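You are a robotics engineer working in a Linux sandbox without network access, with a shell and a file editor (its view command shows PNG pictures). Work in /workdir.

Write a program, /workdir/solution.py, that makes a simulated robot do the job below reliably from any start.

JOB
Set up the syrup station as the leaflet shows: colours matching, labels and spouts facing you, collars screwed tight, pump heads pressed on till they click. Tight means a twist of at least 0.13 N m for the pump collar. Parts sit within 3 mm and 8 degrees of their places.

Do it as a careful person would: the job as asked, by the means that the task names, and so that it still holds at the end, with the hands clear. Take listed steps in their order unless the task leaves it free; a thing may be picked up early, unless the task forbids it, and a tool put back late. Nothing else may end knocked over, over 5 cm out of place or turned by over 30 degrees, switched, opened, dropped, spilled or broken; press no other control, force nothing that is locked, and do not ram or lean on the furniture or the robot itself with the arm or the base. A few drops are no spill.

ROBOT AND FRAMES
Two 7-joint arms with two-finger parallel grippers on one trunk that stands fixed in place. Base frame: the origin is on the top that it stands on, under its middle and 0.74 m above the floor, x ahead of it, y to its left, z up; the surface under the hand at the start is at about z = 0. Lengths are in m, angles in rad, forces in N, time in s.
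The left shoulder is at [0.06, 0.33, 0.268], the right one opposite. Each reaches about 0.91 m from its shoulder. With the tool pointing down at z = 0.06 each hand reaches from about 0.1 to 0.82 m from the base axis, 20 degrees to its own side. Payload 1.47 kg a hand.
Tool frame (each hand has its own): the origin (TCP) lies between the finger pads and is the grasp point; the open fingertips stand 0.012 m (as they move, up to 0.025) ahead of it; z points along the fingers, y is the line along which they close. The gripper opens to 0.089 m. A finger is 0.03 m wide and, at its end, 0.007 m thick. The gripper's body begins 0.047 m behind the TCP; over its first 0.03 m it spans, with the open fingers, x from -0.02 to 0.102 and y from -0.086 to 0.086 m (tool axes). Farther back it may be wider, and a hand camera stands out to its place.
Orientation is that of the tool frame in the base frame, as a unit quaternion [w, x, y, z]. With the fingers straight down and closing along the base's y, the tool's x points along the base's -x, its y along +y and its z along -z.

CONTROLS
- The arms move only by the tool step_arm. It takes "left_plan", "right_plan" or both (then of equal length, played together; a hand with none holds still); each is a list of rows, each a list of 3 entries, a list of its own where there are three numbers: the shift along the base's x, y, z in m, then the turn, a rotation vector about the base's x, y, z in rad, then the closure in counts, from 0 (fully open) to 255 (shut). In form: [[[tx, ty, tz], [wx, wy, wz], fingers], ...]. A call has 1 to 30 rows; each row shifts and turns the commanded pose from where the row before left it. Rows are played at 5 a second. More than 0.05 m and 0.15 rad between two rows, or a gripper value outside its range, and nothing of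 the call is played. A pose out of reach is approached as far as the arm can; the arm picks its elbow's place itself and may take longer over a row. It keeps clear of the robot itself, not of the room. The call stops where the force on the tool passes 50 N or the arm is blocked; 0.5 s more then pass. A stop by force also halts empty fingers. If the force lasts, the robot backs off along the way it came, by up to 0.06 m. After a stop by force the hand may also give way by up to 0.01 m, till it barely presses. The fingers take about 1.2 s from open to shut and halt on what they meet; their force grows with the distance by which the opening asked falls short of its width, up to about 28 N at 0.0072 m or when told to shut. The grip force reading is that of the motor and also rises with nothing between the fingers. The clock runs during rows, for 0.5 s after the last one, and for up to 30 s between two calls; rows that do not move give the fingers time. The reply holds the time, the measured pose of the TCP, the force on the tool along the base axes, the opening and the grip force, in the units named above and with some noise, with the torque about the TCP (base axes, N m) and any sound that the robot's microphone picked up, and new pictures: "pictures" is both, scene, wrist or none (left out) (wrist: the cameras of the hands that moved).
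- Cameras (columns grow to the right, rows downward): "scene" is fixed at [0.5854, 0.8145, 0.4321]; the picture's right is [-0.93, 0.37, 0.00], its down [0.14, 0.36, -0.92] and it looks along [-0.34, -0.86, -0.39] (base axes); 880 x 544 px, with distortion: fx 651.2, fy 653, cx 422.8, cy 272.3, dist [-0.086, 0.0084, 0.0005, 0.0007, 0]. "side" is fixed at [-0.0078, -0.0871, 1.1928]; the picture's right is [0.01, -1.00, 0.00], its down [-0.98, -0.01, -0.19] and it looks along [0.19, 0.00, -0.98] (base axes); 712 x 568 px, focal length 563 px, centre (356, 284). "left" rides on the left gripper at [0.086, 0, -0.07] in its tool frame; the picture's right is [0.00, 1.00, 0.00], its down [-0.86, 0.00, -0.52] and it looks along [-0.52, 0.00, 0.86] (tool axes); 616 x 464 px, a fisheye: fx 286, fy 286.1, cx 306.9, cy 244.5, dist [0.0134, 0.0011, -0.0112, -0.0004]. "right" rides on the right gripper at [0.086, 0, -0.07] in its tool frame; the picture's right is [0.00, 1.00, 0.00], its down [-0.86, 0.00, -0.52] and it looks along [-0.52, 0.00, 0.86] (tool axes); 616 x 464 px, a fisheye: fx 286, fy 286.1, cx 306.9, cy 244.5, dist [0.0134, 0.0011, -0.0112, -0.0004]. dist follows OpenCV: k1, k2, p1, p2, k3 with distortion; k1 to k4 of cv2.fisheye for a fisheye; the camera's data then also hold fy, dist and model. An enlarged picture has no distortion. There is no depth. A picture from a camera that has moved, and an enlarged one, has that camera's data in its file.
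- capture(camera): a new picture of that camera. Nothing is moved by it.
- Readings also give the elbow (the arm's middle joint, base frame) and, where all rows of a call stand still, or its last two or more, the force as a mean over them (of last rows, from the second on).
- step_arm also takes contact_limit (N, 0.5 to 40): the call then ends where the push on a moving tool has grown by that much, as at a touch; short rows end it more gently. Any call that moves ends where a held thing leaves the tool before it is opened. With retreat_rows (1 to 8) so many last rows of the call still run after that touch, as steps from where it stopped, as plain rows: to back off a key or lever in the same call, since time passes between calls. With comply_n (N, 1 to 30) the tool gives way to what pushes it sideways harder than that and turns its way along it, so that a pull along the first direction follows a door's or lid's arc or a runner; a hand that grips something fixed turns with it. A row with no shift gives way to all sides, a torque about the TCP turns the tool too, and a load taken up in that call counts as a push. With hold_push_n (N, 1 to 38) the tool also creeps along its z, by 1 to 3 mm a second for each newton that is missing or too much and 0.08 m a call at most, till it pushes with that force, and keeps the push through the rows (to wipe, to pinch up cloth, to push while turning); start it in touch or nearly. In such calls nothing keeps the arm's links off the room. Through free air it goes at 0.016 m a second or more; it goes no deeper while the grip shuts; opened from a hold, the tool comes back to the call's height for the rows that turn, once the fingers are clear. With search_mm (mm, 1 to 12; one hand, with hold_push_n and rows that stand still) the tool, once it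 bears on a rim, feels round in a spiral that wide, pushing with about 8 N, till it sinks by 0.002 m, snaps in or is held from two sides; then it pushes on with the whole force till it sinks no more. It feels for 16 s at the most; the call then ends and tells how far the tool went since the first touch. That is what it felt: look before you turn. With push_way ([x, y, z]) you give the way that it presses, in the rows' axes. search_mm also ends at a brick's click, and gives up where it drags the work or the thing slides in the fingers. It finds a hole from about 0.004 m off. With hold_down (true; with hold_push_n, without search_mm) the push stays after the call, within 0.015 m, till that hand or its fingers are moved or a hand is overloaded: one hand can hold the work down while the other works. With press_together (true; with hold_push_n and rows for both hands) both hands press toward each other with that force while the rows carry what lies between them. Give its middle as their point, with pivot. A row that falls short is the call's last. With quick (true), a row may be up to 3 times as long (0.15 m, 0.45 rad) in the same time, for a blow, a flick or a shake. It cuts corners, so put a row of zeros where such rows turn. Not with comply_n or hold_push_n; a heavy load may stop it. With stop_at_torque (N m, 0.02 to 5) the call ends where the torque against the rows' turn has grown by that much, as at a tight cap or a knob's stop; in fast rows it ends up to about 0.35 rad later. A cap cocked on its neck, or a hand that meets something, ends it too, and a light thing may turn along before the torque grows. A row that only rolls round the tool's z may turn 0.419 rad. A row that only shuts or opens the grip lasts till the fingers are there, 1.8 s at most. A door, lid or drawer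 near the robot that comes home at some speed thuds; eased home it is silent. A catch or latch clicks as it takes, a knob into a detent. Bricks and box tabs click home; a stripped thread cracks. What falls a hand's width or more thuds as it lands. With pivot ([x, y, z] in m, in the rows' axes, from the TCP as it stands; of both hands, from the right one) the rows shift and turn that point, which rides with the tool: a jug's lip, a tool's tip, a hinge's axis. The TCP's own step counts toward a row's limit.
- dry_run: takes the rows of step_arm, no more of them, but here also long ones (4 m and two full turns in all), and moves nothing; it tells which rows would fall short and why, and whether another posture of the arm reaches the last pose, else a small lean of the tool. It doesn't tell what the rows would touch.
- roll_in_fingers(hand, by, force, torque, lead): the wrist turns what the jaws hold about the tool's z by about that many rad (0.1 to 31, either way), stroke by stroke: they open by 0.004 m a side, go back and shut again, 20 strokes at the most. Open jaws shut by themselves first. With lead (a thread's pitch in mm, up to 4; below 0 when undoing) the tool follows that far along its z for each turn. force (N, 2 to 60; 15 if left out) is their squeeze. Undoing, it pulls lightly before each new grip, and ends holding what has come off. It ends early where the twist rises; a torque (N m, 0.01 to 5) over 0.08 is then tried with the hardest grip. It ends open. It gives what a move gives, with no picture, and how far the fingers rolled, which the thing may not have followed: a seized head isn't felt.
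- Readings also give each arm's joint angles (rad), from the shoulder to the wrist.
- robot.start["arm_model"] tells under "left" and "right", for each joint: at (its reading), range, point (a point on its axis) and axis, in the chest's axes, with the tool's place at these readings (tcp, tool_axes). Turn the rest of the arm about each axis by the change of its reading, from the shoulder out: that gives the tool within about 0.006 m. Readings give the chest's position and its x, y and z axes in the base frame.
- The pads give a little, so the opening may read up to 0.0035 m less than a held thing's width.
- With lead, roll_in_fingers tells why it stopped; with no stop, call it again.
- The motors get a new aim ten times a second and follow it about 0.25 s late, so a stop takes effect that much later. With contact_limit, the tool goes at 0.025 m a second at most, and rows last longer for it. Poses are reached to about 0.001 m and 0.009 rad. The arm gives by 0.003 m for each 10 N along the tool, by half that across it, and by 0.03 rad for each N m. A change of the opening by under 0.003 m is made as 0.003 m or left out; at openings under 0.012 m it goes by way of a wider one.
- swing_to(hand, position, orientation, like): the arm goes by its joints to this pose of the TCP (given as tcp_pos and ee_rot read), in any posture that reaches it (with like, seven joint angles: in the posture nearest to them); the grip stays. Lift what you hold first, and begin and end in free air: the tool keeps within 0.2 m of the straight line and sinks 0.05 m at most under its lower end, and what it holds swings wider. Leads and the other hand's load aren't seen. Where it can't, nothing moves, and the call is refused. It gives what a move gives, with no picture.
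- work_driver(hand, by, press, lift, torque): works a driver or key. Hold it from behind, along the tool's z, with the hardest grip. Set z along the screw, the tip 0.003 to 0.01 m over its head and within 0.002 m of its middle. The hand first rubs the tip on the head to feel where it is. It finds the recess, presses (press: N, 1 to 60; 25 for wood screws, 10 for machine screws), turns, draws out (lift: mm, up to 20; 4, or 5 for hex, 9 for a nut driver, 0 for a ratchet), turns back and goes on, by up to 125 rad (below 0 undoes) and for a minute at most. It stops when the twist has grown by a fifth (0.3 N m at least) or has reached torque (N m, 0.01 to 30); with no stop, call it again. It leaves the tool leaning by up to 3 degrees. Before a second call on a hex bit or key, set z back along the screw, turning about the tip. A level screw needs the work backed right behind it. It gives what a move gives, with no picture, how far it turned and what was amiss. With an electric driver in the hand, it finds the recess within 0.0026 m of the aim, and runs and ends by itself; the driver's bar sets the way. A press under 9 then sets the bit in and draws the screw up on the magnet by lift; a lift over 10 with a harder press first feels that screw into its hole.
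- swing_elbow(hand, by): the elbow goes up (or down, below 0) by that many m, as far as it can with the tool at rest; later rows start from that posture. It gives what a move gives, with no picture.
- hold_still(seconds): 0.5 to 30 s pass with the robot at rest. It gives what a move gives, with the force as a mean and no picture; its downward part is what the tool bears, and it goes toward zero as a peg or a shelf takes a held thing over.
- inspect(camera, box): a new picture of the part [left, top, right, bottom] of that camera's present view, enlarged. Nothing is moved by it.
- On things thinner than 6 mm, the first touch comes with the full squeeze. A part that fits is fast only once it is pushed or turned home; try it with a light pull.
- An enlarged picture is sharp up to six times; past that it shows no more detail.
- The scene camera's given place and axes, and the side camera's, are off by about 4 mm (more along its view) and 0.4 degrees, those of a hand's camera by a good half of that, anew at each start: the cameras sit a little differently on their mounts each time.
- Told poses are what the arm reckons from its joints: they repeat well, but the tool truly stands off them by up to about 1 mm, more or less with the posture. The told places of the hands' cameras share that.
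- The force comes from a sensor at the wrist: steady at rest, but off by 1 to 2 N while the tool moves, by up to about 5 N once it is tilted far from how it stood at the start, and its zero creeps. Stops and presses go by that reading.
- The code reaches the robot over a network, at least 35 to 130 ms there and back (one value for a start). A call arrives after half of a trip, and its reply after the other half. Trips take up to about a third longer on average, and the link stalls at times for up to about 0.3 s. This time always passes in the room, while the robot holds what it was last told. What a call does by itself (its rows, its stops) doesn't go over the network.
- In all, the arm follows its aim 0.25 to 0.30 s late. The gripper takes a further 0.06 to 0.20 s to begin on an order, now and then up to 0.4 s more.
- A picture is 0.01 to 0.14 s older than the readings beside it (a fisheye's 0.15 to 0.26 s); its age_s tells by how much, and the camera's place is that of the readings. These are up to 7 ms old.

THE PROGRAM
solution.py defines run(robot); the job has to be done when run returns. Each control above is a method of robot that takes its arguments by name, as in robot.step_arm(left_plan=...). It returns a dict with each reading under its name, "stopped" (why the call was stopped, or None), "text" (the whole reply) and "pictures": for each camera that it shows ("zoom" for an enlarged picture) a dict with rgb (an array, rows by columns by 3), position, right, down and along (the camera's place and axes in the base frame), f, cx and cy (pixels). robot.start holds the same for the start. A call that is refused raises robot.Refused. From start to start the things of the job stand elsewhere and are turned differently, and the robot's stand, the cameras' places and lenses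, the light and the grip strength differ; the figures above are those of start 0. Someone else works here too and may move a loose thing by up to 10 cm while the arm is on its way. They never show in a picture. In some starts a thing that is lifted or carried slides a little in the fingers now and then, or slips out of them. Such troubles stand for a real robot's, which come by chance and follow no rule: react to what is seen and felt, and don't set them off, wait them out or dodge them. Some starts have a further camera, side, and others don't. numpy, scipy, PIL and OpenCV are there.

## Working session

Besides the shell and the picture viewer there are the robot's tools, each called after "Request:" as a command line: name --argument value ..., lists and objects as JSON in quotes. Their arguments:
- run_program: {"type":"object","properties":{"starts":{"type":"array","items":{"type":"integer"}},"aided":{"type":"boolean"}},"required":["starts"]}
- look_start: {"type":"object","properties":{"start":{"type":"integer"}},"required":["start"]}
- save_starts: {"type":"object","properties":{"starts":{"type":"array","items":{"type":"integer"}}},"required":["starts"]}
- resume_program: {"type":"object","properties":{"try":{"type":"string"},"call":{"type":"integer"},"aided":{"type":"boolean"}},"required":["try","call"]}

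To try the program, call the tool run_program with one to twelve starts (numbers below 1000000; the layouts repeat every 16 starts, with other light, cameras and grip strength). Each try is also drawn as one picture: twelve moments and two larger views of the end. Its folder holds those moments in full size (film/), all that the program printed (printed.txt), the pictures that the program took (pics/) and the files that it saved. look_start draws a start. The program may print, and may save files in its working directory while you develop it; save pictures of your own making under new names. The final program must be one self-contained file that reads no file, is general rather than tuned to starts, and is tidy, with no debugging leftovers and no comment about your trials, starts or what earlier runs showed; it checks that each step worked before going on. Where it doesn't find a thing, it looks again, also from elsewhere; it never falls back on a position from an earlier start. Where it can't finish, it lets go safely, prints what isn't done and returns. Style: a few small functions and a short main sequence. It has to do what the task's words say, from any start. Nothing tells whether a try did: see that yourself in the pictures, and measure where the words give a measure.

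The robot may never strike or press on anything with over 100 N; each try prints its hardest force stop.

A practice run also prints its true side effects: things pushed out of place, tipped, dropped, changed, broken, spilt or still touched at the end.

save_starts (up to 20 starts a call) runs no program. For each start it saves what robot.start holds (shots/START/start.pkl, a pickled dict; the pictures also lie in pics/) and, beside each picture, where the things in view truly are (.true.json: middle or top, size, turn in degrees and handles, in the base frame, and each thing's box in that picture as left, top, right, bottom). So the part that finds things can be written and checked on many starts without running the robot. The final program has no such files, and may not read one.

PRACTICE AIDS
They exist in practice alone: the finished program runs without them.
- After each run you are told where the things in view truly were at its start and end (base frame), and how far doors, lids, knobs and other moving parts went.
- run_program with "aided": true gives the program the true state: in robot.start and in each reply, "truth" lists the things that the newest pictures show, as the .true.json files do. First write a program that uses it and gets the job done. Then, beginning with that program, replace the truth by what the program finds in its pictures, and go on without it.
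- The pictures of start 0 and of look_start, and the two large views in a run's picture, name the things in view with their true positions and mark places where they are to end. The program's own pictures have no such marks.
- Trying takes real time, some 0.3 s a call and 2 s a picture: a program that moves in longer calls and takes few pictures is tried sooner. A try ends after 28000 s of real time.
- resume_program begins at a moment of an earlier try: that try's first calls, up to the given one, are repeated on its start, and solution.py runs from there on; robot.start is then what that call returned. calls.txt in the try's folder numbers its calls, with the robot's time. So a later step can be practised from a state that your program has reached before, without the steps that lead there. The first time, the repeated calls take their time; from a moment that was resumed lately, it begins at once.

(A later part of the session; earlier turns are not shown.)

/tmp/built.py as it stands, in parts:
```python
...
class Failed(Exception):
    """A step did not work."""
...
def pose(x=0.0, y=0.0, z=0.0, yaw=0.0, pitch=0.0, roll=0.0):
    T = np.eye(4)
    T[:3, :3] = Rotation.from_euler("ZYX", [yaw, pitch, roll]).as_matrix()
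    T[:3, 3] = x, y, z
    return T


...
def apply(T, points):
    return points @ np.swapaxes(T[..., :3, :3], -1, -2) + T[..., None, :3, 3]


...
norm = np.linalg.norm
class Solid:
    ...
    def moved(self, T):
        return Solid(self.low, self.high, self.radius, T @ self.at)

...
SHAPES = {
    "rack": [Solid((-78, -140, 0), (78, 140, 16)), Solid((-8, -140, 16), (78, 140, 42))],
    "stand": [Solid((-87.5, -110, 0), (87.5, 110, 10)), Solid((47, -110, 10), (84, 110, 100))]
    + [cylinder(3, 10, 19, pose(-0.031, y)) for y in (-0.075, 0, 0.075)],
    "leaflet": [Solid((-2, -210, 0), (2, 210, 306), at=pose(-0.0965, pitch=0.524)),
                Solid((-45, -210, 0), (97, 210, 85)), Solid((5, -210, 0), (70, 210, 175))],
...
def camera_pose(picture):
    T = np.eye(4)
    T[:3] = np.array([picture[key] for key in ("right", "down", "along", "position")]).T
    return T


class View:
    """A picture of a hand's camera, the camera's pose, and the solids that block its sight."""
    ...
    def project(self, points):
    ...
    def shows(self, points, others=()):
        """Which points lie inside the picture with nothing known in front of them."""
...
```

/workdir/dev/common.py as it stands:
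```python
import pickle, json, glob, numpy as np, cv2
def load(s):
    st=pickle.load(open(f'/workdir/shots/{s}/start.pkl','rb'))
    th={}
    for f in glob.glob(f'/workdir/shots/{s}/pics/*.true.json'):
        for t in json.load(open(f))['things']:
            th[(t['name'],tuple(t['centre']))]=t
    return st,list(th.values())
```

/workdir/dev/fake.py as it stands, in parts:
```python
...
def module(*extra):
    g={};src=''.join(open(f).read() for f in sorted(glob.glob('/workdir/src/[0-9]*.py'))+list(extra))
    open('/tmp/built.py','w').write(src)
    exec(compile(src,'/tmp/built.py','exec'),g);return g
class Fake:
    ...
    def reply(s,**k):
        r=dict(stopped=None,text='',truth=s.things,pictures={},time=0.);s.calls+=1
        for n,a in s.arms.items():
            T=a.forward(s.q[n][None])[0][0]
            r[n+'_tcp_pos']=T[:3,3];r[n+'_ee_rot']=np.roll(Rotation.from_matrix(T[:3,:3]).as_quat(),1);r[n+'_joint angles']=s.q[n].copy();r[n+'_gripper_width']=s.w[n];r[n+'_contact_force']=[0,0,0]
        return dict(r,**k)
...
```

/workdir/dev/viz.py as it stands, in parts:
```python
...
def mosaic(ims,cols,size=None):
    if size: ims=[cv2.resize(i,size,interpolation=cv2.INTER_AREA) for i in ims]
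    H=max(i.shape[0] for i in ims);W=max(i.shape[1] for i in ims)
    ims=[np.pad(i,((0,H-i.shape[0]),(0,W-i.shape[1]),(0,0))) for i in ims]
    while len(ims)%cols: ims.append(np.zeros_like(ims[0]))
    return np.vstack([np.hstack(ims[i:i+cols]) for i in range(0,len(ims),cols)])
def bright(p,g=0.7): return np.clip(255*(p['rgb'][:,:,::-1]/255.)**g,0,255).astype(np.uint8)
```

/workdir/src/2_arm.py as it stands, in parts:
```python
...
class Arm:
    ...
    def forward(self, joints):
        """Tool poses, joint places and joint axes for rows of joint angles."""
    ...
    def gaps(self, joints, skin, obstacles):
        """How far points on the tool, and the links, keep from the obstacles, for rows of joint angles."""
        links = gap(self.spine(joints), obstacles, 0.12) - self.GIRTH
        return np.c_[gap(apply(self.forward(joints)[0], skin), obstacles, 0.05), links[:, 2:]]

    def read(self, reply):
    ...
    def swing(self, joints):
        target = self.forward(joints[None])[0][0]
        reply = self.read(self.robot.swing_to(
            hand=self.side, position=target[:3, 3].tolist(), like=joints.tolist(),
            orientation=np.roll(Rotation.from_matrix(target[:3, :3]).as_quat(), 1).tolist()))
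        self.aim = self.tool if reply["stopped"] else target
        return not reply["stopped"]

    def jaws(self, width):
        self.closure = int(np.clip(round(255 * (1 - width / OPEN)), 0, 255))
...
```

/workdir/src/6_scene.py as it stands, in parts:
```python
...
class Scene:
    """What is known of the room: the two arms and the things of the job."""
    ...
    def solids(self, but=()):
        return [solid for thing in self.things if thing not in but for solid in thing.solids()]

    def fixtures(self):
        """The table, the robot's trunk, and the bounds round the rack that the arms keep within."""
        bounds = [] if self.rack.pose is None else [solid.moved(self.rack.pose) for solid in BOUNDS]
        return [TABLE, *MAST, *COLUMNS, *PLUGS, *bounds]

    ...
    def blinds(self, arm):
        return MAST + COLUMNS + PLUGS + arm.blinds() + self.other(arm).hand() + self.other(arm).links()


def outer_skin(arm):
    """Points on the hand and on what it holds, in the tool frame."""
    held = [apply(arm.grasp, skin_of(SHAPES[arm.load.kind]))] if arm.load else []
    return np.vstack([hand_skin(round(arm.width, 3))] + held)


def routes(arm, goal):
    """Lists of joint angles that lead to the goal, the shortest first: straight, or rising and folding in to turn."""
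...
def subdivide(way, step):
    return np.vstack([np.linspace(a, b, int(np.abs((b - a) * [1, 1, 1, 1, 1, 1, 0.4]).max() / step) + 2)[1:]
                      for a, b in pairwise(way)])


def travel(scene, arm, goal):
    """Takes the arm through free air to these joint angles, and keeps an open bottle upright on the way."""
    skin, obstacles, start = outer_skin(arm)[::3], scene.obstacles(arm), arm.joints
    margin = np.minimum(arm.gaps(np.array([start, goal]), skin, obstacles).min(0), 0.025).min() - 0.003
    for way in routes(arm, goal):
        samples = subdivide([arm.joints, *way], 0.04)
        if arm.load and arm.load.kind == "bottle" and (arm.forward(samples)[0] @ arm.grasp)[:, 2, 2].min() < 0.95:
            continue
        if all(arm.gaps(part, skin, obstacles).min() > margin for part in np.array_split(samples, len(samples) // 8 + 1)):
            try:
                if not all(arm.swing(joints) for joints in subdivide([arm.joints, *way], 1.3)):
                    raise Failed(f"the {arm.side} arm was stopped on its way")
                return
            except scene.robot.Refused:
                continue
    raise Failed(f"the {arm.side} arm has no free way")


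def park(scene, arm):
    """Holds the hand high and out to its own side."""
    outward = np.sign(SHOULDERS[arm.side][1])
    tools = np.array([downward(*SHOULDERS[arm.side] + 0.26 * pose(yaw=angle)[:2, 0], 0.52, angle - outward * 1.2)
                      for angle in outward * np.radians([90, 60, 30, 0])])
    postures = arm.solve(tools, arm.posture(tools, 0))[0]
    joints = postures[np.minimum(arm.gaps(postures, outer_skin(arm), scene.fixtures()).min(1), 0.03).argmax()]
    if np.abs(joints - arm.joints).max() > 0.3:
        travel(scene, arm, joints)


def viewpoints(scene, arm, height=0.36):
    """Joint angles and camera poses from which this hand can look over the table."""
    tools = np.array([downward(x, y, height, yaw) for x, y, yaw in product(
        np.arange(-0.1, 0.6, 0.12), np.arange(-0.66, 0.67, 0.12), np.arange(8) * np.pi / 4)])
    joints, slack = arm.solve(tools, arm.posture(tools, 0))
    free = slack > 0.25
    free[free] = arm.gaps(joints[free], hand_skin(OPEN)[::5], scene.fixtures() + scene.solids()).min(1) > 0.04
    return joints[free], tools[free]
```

View /workdir/runs/014_start27/film.png

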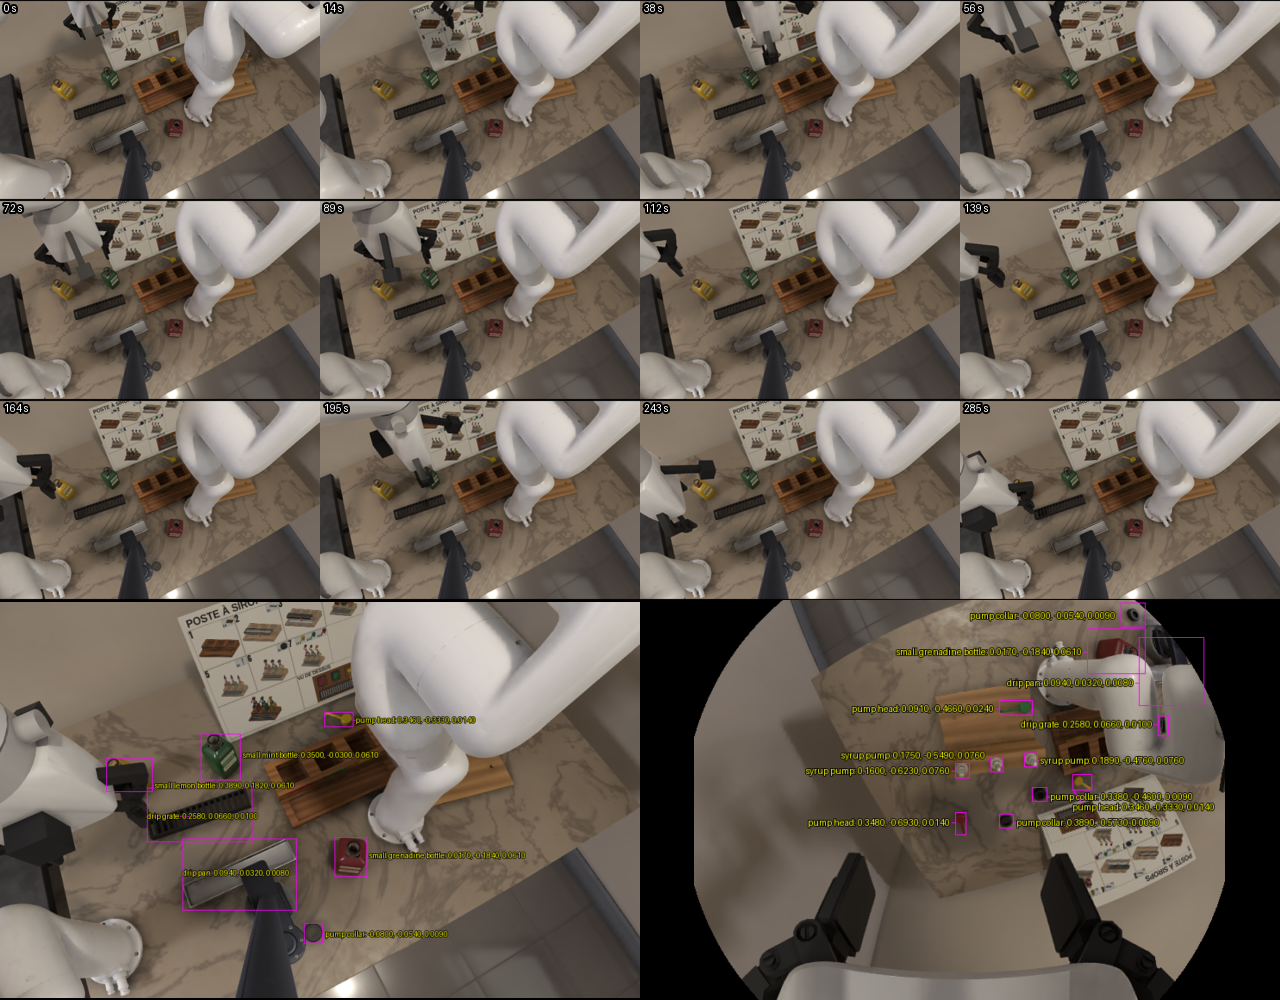

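```bash
cd /workdir && python - <<'EOF'
s=open('/workdir/src/6_scene.py').read()
a=s.index('def travel(');b=s.index('def viewpoints(')
s=s[:a]+'''def travel(scene, arm, goal):
    """Takes the arm through free air to these joint angles, an open bottle upright. Tells whether it found a way."""
    skin, obstacles, refusals = outer_skin(arm)[::3], scene.obstacles(arm), 0
    here, there = arm.gaps(np.array([arm.joints, goal]), skin, obstacles).min(1)
    for way in routes(arm, goal) if there > 0 else ():
        samples = subdivide([arm.joints, *way], 0.04)
        if arm.load and arm.load.kind == "bottle" and (arm.forward(samples)[0] @ arm.grasp)[:, 2, 2].min() < 0.95:
            continue
        stretches = np.array_split(samples, len(samples) // 8 + 1)
        if all(arm.gaps(stretch, skin, obstacles).min() > min(here, there, 0.025) - 0.003 for stretch in stretches):
            try:
                for joints in subdivide([arm.joints, *way], 1.3):
                    arm.swing(joints)
                return True
            except scene.robot.Refused:
                refusals += 1
                if refusals == 3:
                    break
    return False


def park(scene, arm):
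    """Holds the hand high and out to its own side, with the upper arm upright."""
    postures = np.array([[-angle, 0, 0, 0.85, 0, 2.45, 1.9] for angle in np.radians([90, 60, 30, 0])])
    free = postures[arm.gaps(postures, outer_skin(arm), scene.fixtures()).min(1) > 0.025]
    if not any(norm(joints - arm.joints) < 0.3 for joints in free) and not any(travel(scene, arm, joints) for joints in free):
        raise Failed(f"the {arm.side} arm can't make room")


'''+s[b:]
s=s.replace("scene.fixtures() + scene.solids()).min(1) > 0.04","scene.obstacles(arm)).min(1) > 0.04")
open('/workdir/src/6_scene.py','w').write(s)
s=open('/workdir/src/2_arm.py').read()
s=s.replace('''        self.aim = self.tool if reply["stopped"] else target
        return not reply["stopped"]
''','''        self.aim = self.tool if reply["stopped"] else target
        if reply["stopped"]:
            raise Failed(f"the {self.side} arm was stopped on its way: {reply['stopped']}")
''')
open('/workdir/src/2_arm.py','w').write(s)
EOF
cat > dev/data.py <<'EOF'
import sys;sys.path.insert(0,'/workdir/dev')
from fake import *
from viz import mosaic,bright,plane,cv2
g=module();globals().update({k:v for k,v in g.items() if not k.startswith('__')})
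np.set_printoptions(precision=3,suppress=True,linewidth=200)
KIND={'syrup rack':'rack','pump stand':'stand','leaflet':'leaflet','drip pan':'pan','drip grate':'grate','syrup pump':'pump','pump collar':'collar','pump head':'head'}
def true_pose(t):
    k=KIND.get(t['name'],'bottle');T=pose(*t['centre'][:2],t['foot_top_z'][0],np.radians(t['yaw']+90))
    if k=='head': T=T@pose(0.0225)
    if k=='pump': T=T@pose(z=0.088)
    return k,T
def surveys():
    for f in sorted(glob.glob('/workdir/runs/*/survey.pkl')):
        if '013_' not in f: yield int(f.split('start')[1].split('/')[0]),pickle.load(open(f,'rb'))
def scene_of(n,d):
    F=Fake(g,n);F.start=d['start'];return Scene(F)
def view_of(S,rec,pic=None):
    for a,q,T in zip(S.arms,rec['joints'],rec['tools']): a.joints,a.tool=q,T
    a=[a for a in S.arms if a.side==rec['side']][0];a.width=rec['width'];pic=pic or rec['pic']
    return View(pic,camera_pose(pic),S.blinds(a))
def show(im): cv2.imwrite('/workdir/dev/t.png',im)
EOF
cd dev && python - <<'EOF'
from data import *
S=Scene(Fake(g,0));a=S.arms[0];print(a.forward(np.array([[0,0,0,.85,0,2.45,1.9]]))[0])
ims=[]
for n,d in surveys():
    for i in (3,5,11): ims.append(bright(d['log'][i]['pic'],.8))
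    if len(ims)>=12: break
show(mosaic(ims,4,(480,362)))
EOF
```

```text
[[[-0.319  0.934 -0.158  0.355]
  [ 0.946  0.323 -0.     0.33 ]
  [ 0.051 -0.149 -0.987  0.59 ]
  [ 0.     0.     0.     1.   ]]]
```

View /workdir/dev/t.png

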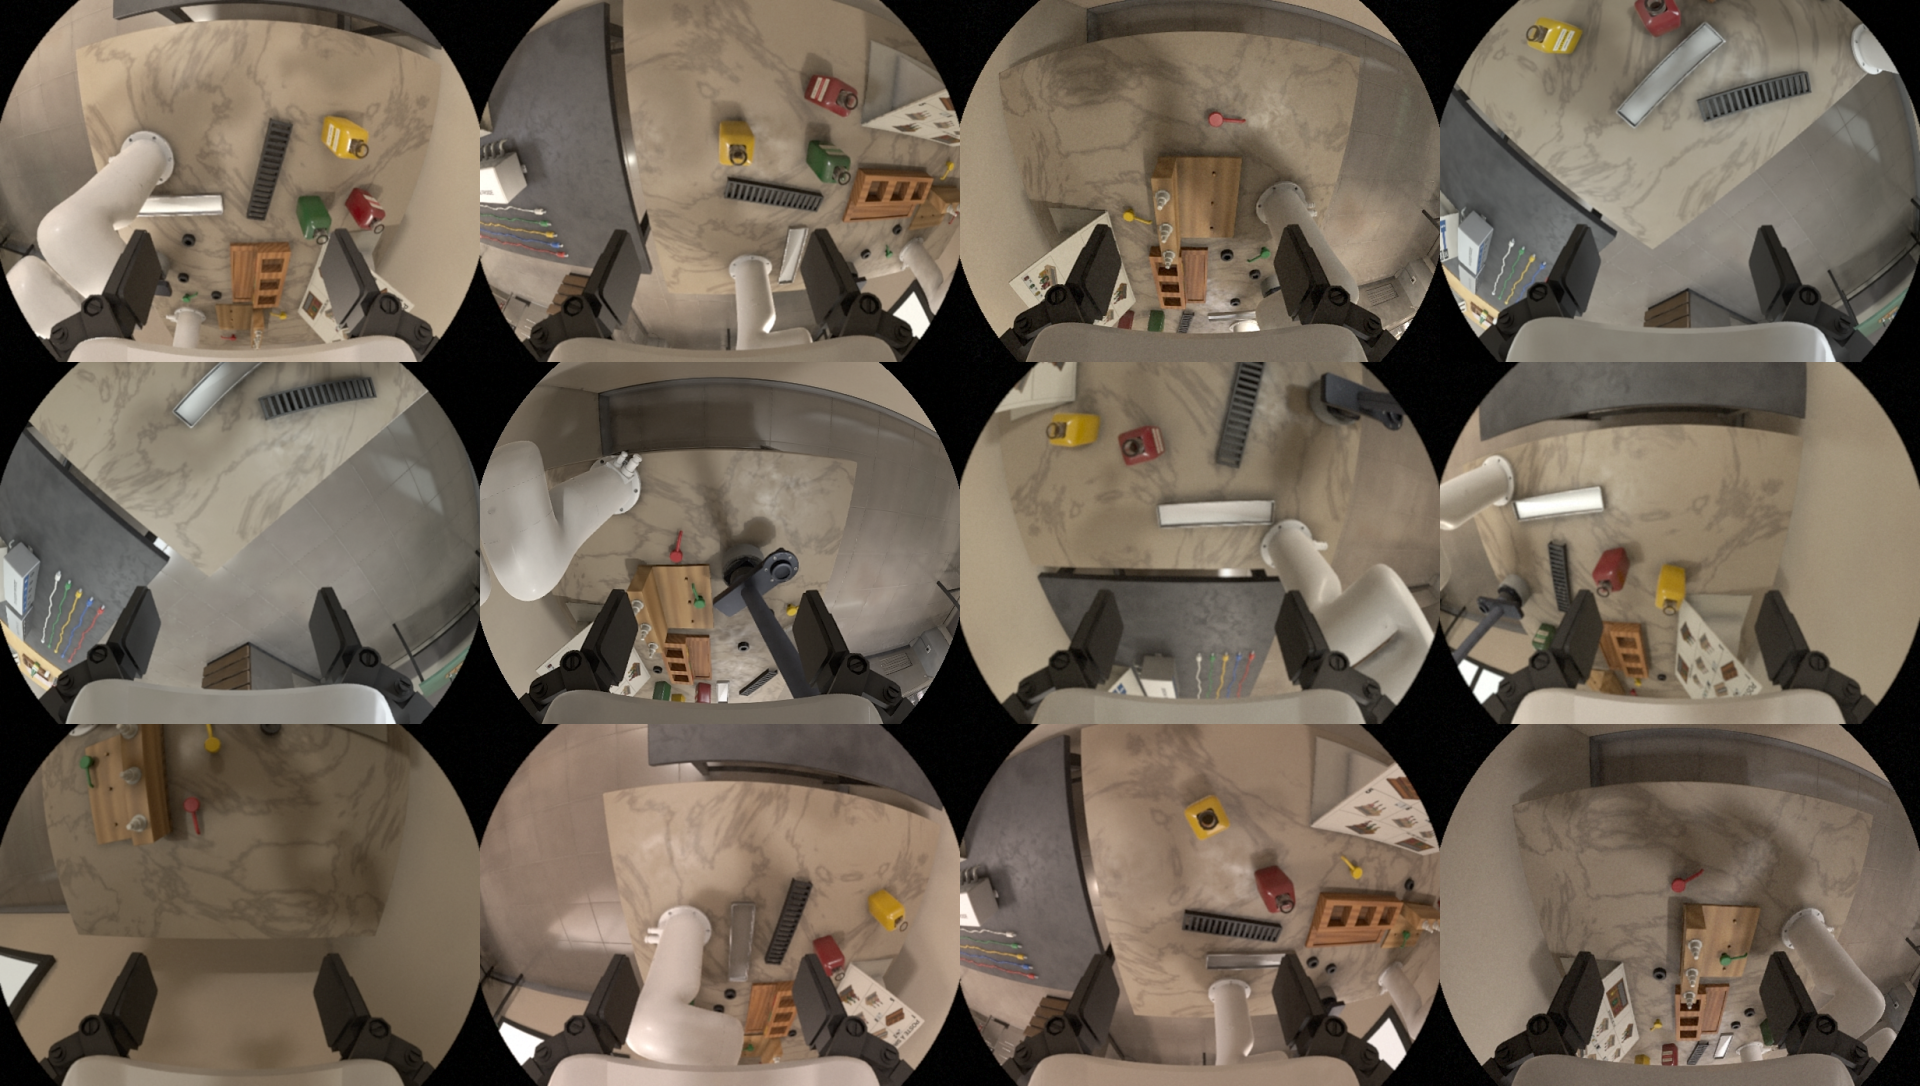

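```bash
cd /workdir/dev && python - <<'EOF'
from data import *
import random;random.seed(1)
Z={}
for n,d in surveys():
    for r in d['log']:
        for k,T,z in r['zooms']: Z.setdefault(k,[]).append(z)
print({k:len(v) for k,v in Z.items()})
ims=[]
for k,c in (('pan',12),('grate',4),('bottle',8),('collar',8),('head',4),('pump',4)): ims+=[bright(z,.8) for z in random.sample(Z[k],c)]
show(mosaic(ims,8,(240,240)))
EOF
```

```text
{'rack': 48, 'grate': 14, 'collar': 26, 'bottle': 34, 'pan': 13, 'stand': 5, 'pump': 24, 'head': 41}
```

View /workdir/dev/t.png

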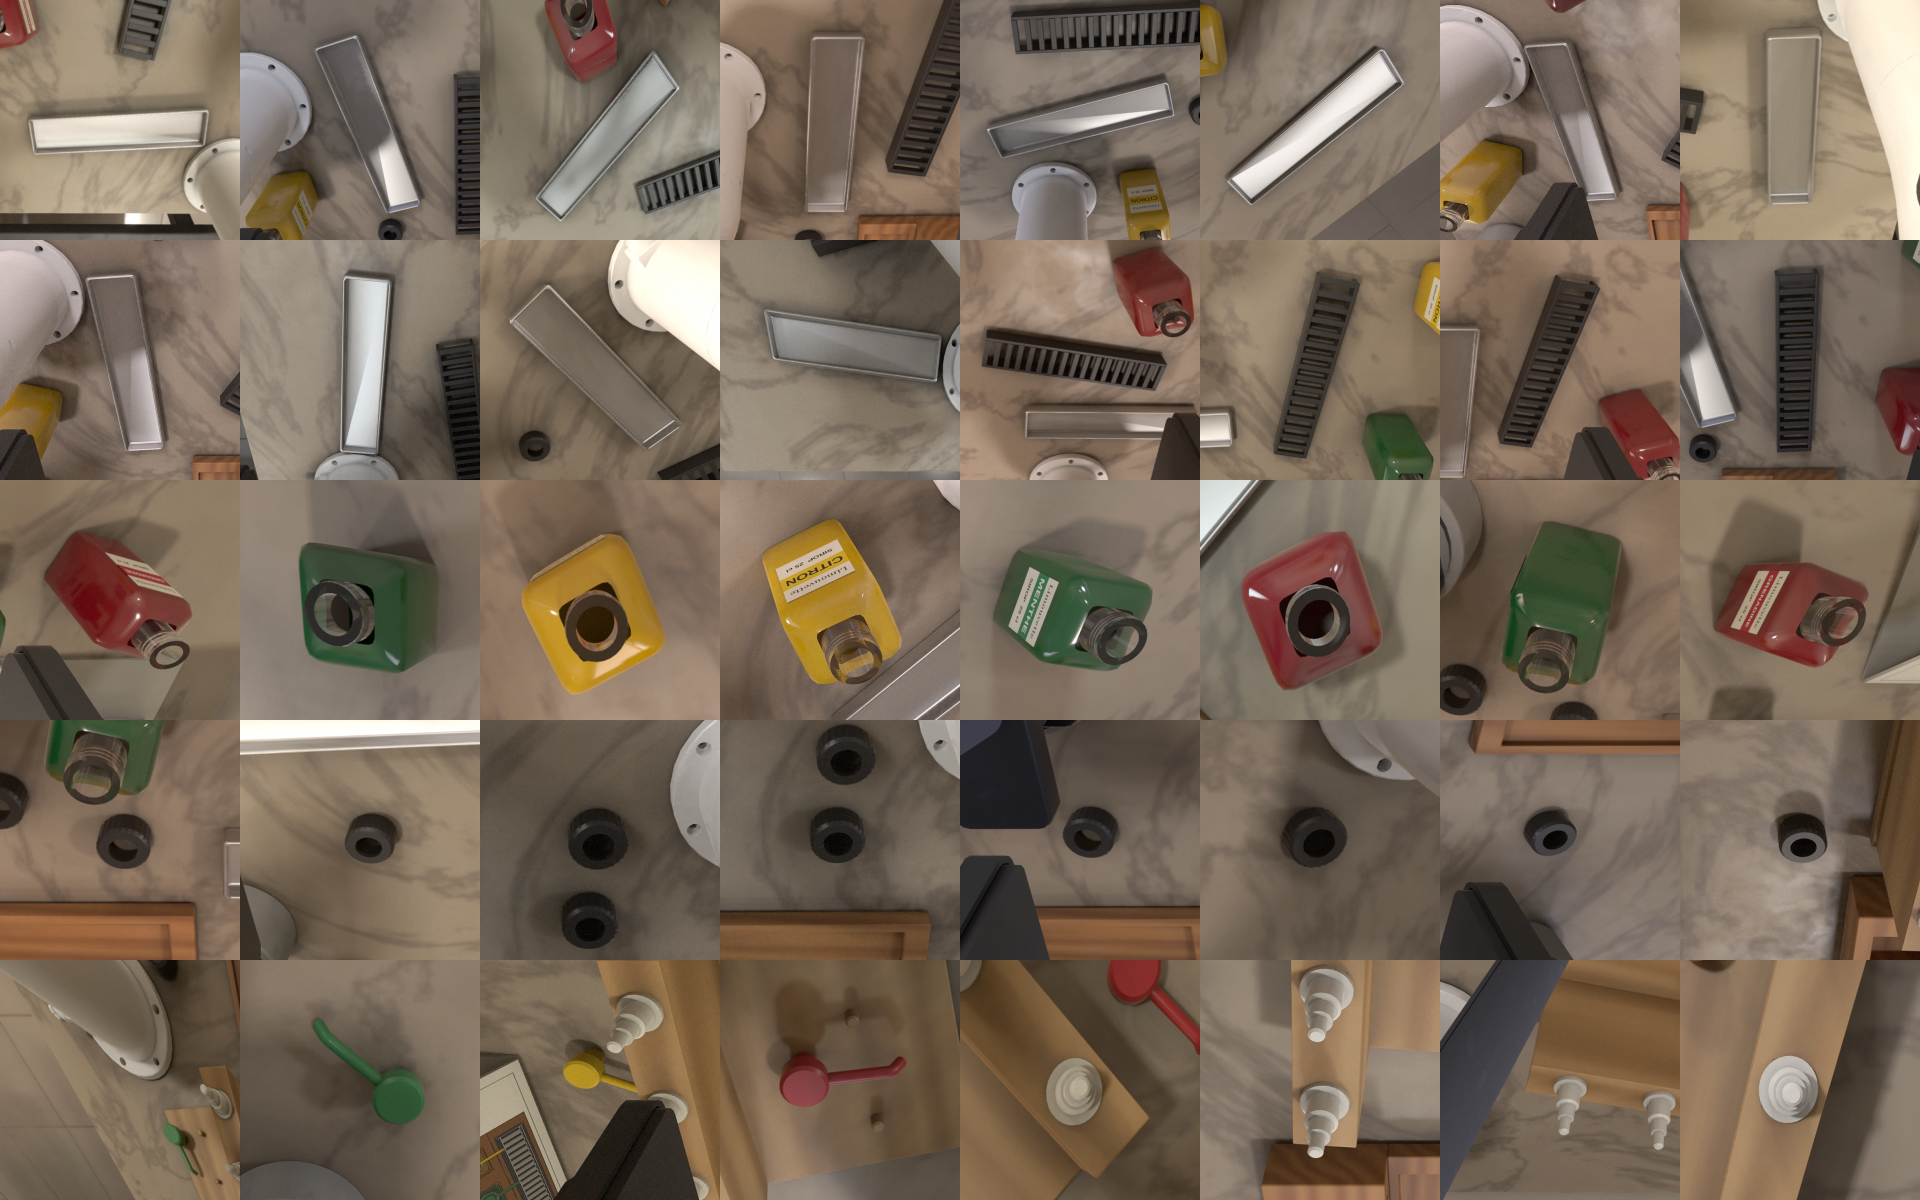

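```bash
cd /workdir/dev && python - <<'EOF'
from data import *
def at(v,P):
    u=v.project(P).astype(int);return v.picture['rgb'][u[:,1],u[:,0]].astype(float)
W,H=900,900;im=np.full((H,W*2,3),255,np.uint8);ratio=[];Y={}
for n,d in surveys():
    S=scene_of(n,d);tr=[(t,)+true_pose(t) for t in d['truth']];sol=[[s.moved(T) for s in SHAPES[k]] for t,k,T in tr];meds={'left':[],'right':[]}
    rack=[T for t,k,T in tr if k=='rack'][0]
    for r in d['log']:
        v=view_of(S,r);rgb=r['pic']['rgb'];ref=np.median(rgb[:290,150:470].reshape(-1,3),0);meds[r['side']].append(ref)
        G=apply(rack,np.array([(u,w,0) for u in np.arange(-.38,.4,.05) for w in np.arange(-.6,.6,.05)]));ok=v.shows(G,sum(sol,[]))&(norm(G-v.eye,axis=1)<.65)
        sets=[('table',G[ok][::3],(128,128,128))]
        for i,(t,k,T) in enumerate(tr):
            s=sol[i][0];P=s.skin(0.012 if k in('head','collar','pump') else .04);P=s.frame[:3,3]+(P-s.frame[:3,3])*(.55 if k!='leaflet' else 1)
            if k=='leaflet': P=P[::5]
            ok=v.shows(P,sum(sol[:i]+sol[i+1:],[]))&(norm(P-v.eye,axis=1)<.65)
            col={'rack':(0,60,140),'stand':(60,160,220),'bottle':(200,0,200),'head':(0,0,255),'collar':(0,0,0),'grate':(0,120,0),'pump':(255,0,0),'leaflet':(255,200,0),'pan':(0,255,0)}[k]
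            sets.append((k,P[ok][::max(1,ok.sum()//6)],col))
        for k,P,col in sets:
            if not len(P): continue
            c=np.log((at(v,P)+6)/(ref+6));a=c[:,0]-c[:,1];b=c[:,1]-c[:,2];y=np.log((at(v,P).max(1)+6)/(ref.max()+6));Y.setdefault(k,[]).extend(y)
            for x1,y1,y2 in zip(a,b,y):
                cv2.circle(im,(int(400+x1*260),int(700-y1*260)),1,col,-1);cv2.circle(im,(int(1400+y2*260),int(700-(x1+y1)*260)),1,col,-1)
        for k,T,z in r['zooms']:
            vz=view_of(S,r,z);P=T[:3,3]*[1,1,0]+np.random.uniform(-.05,.05,(200,3))*[1,1,0];ok=vz.shows(P)&v.shows(P)
            if ok.sum()>20: ratio.append(np.median(at(vz,P[ok])/np.maximum(at(v,P[ok]),1)))
    print(n,[(np.array(m).mean(0).round(),np.array(m)[:,1].std().round()) for m in meds.values()])
print('zoom/full',np.percentile(ratio,[2,25,50,75,98]))
for k in Y: print(k,np.percentile(Y[k],[2,10,50,90,98]))
for t in np.arange(-1.5,2.6,.5):
    for x0 in (400,1400):
        cv2.line(im,(int(x0+t*260),0),(int(x0+t*260),H),(220,220,220));cv2.putText(im,str(t),(int(x0+t*260),880),0,.5,(0,0,0))
    cv2.line(im,(0,int(700-t*260)),(2*W,int(700-t*260)),(220,220,220));cv2.putText(im,str(t),(0,int(700-t*260)),0,.5,(0,0,0))
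show(cv2.resize(im,None,fx=.8,fy=.8,interpolation=cv2.INTER_AREA))
EOF
```

```text
16 [(array([117.,  96.,  74.]), np.float64(10.0)), (array([100.,  81.,  60.]), np.float64(7.0))]
17 [(array([113., 101.,  84.]), np.float64(11.0)), (array([106.,  89.,  69.]), np.float64(6.0))]
18 [(array([108.,  92.,  71.]), np.float64(9.0)), (array([87., 70., 50.]), np.float64(5.0))]
19 [(array([126.,  98.,  77.]), np.float64(8.0)), (array([99., 80., 64.]), np.float64(9.0))]
20 [(array([114.,  94.,  80.]), np.float64(11.0)), (array([104.,  87.,  72.]), np.float64(3.0))]
21 [(array([91., 77., 63.]), np.float64(10.0)), (array([87., 73., 60.]), np.float64(7.0))]
23 [(array([93., 80., 70.]), np.float64(8.0)), (array([97., 83., 69.]), np.float64(3.0))]
26 [(array([89., 78., 66.]), np.float64(13.0)), (array([88., 73., 56.]), np.float64(6.0))]
zoom/full [0.913 0.991 1.041 1.117 1.303]
table [-0.518 -0.288  0.029  0.262  0.377]
pan [-0.419 -0.141  0.45   0.729  0.88 ]
grate [-2.665 -1.915 -1.035 -0.525 -0.333]
bottle [-1.145 -0.889 -0.352  0.23   0.434]
pump [-0.302 -0.147  0.158  0.402  0.531]
collar [-2.565 -1.984 -0.957 -0.411 -0.218]
head [-0.695 -0.346  0.126  0.484  0.565]
stand [-0.393 -0.282  0.051  0.293  0.412]
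rack [-0.772 -0.318  0.061  0.209  0.279]
leaflet [-0.814 -0.424  0.194  0.511  0.658]
```

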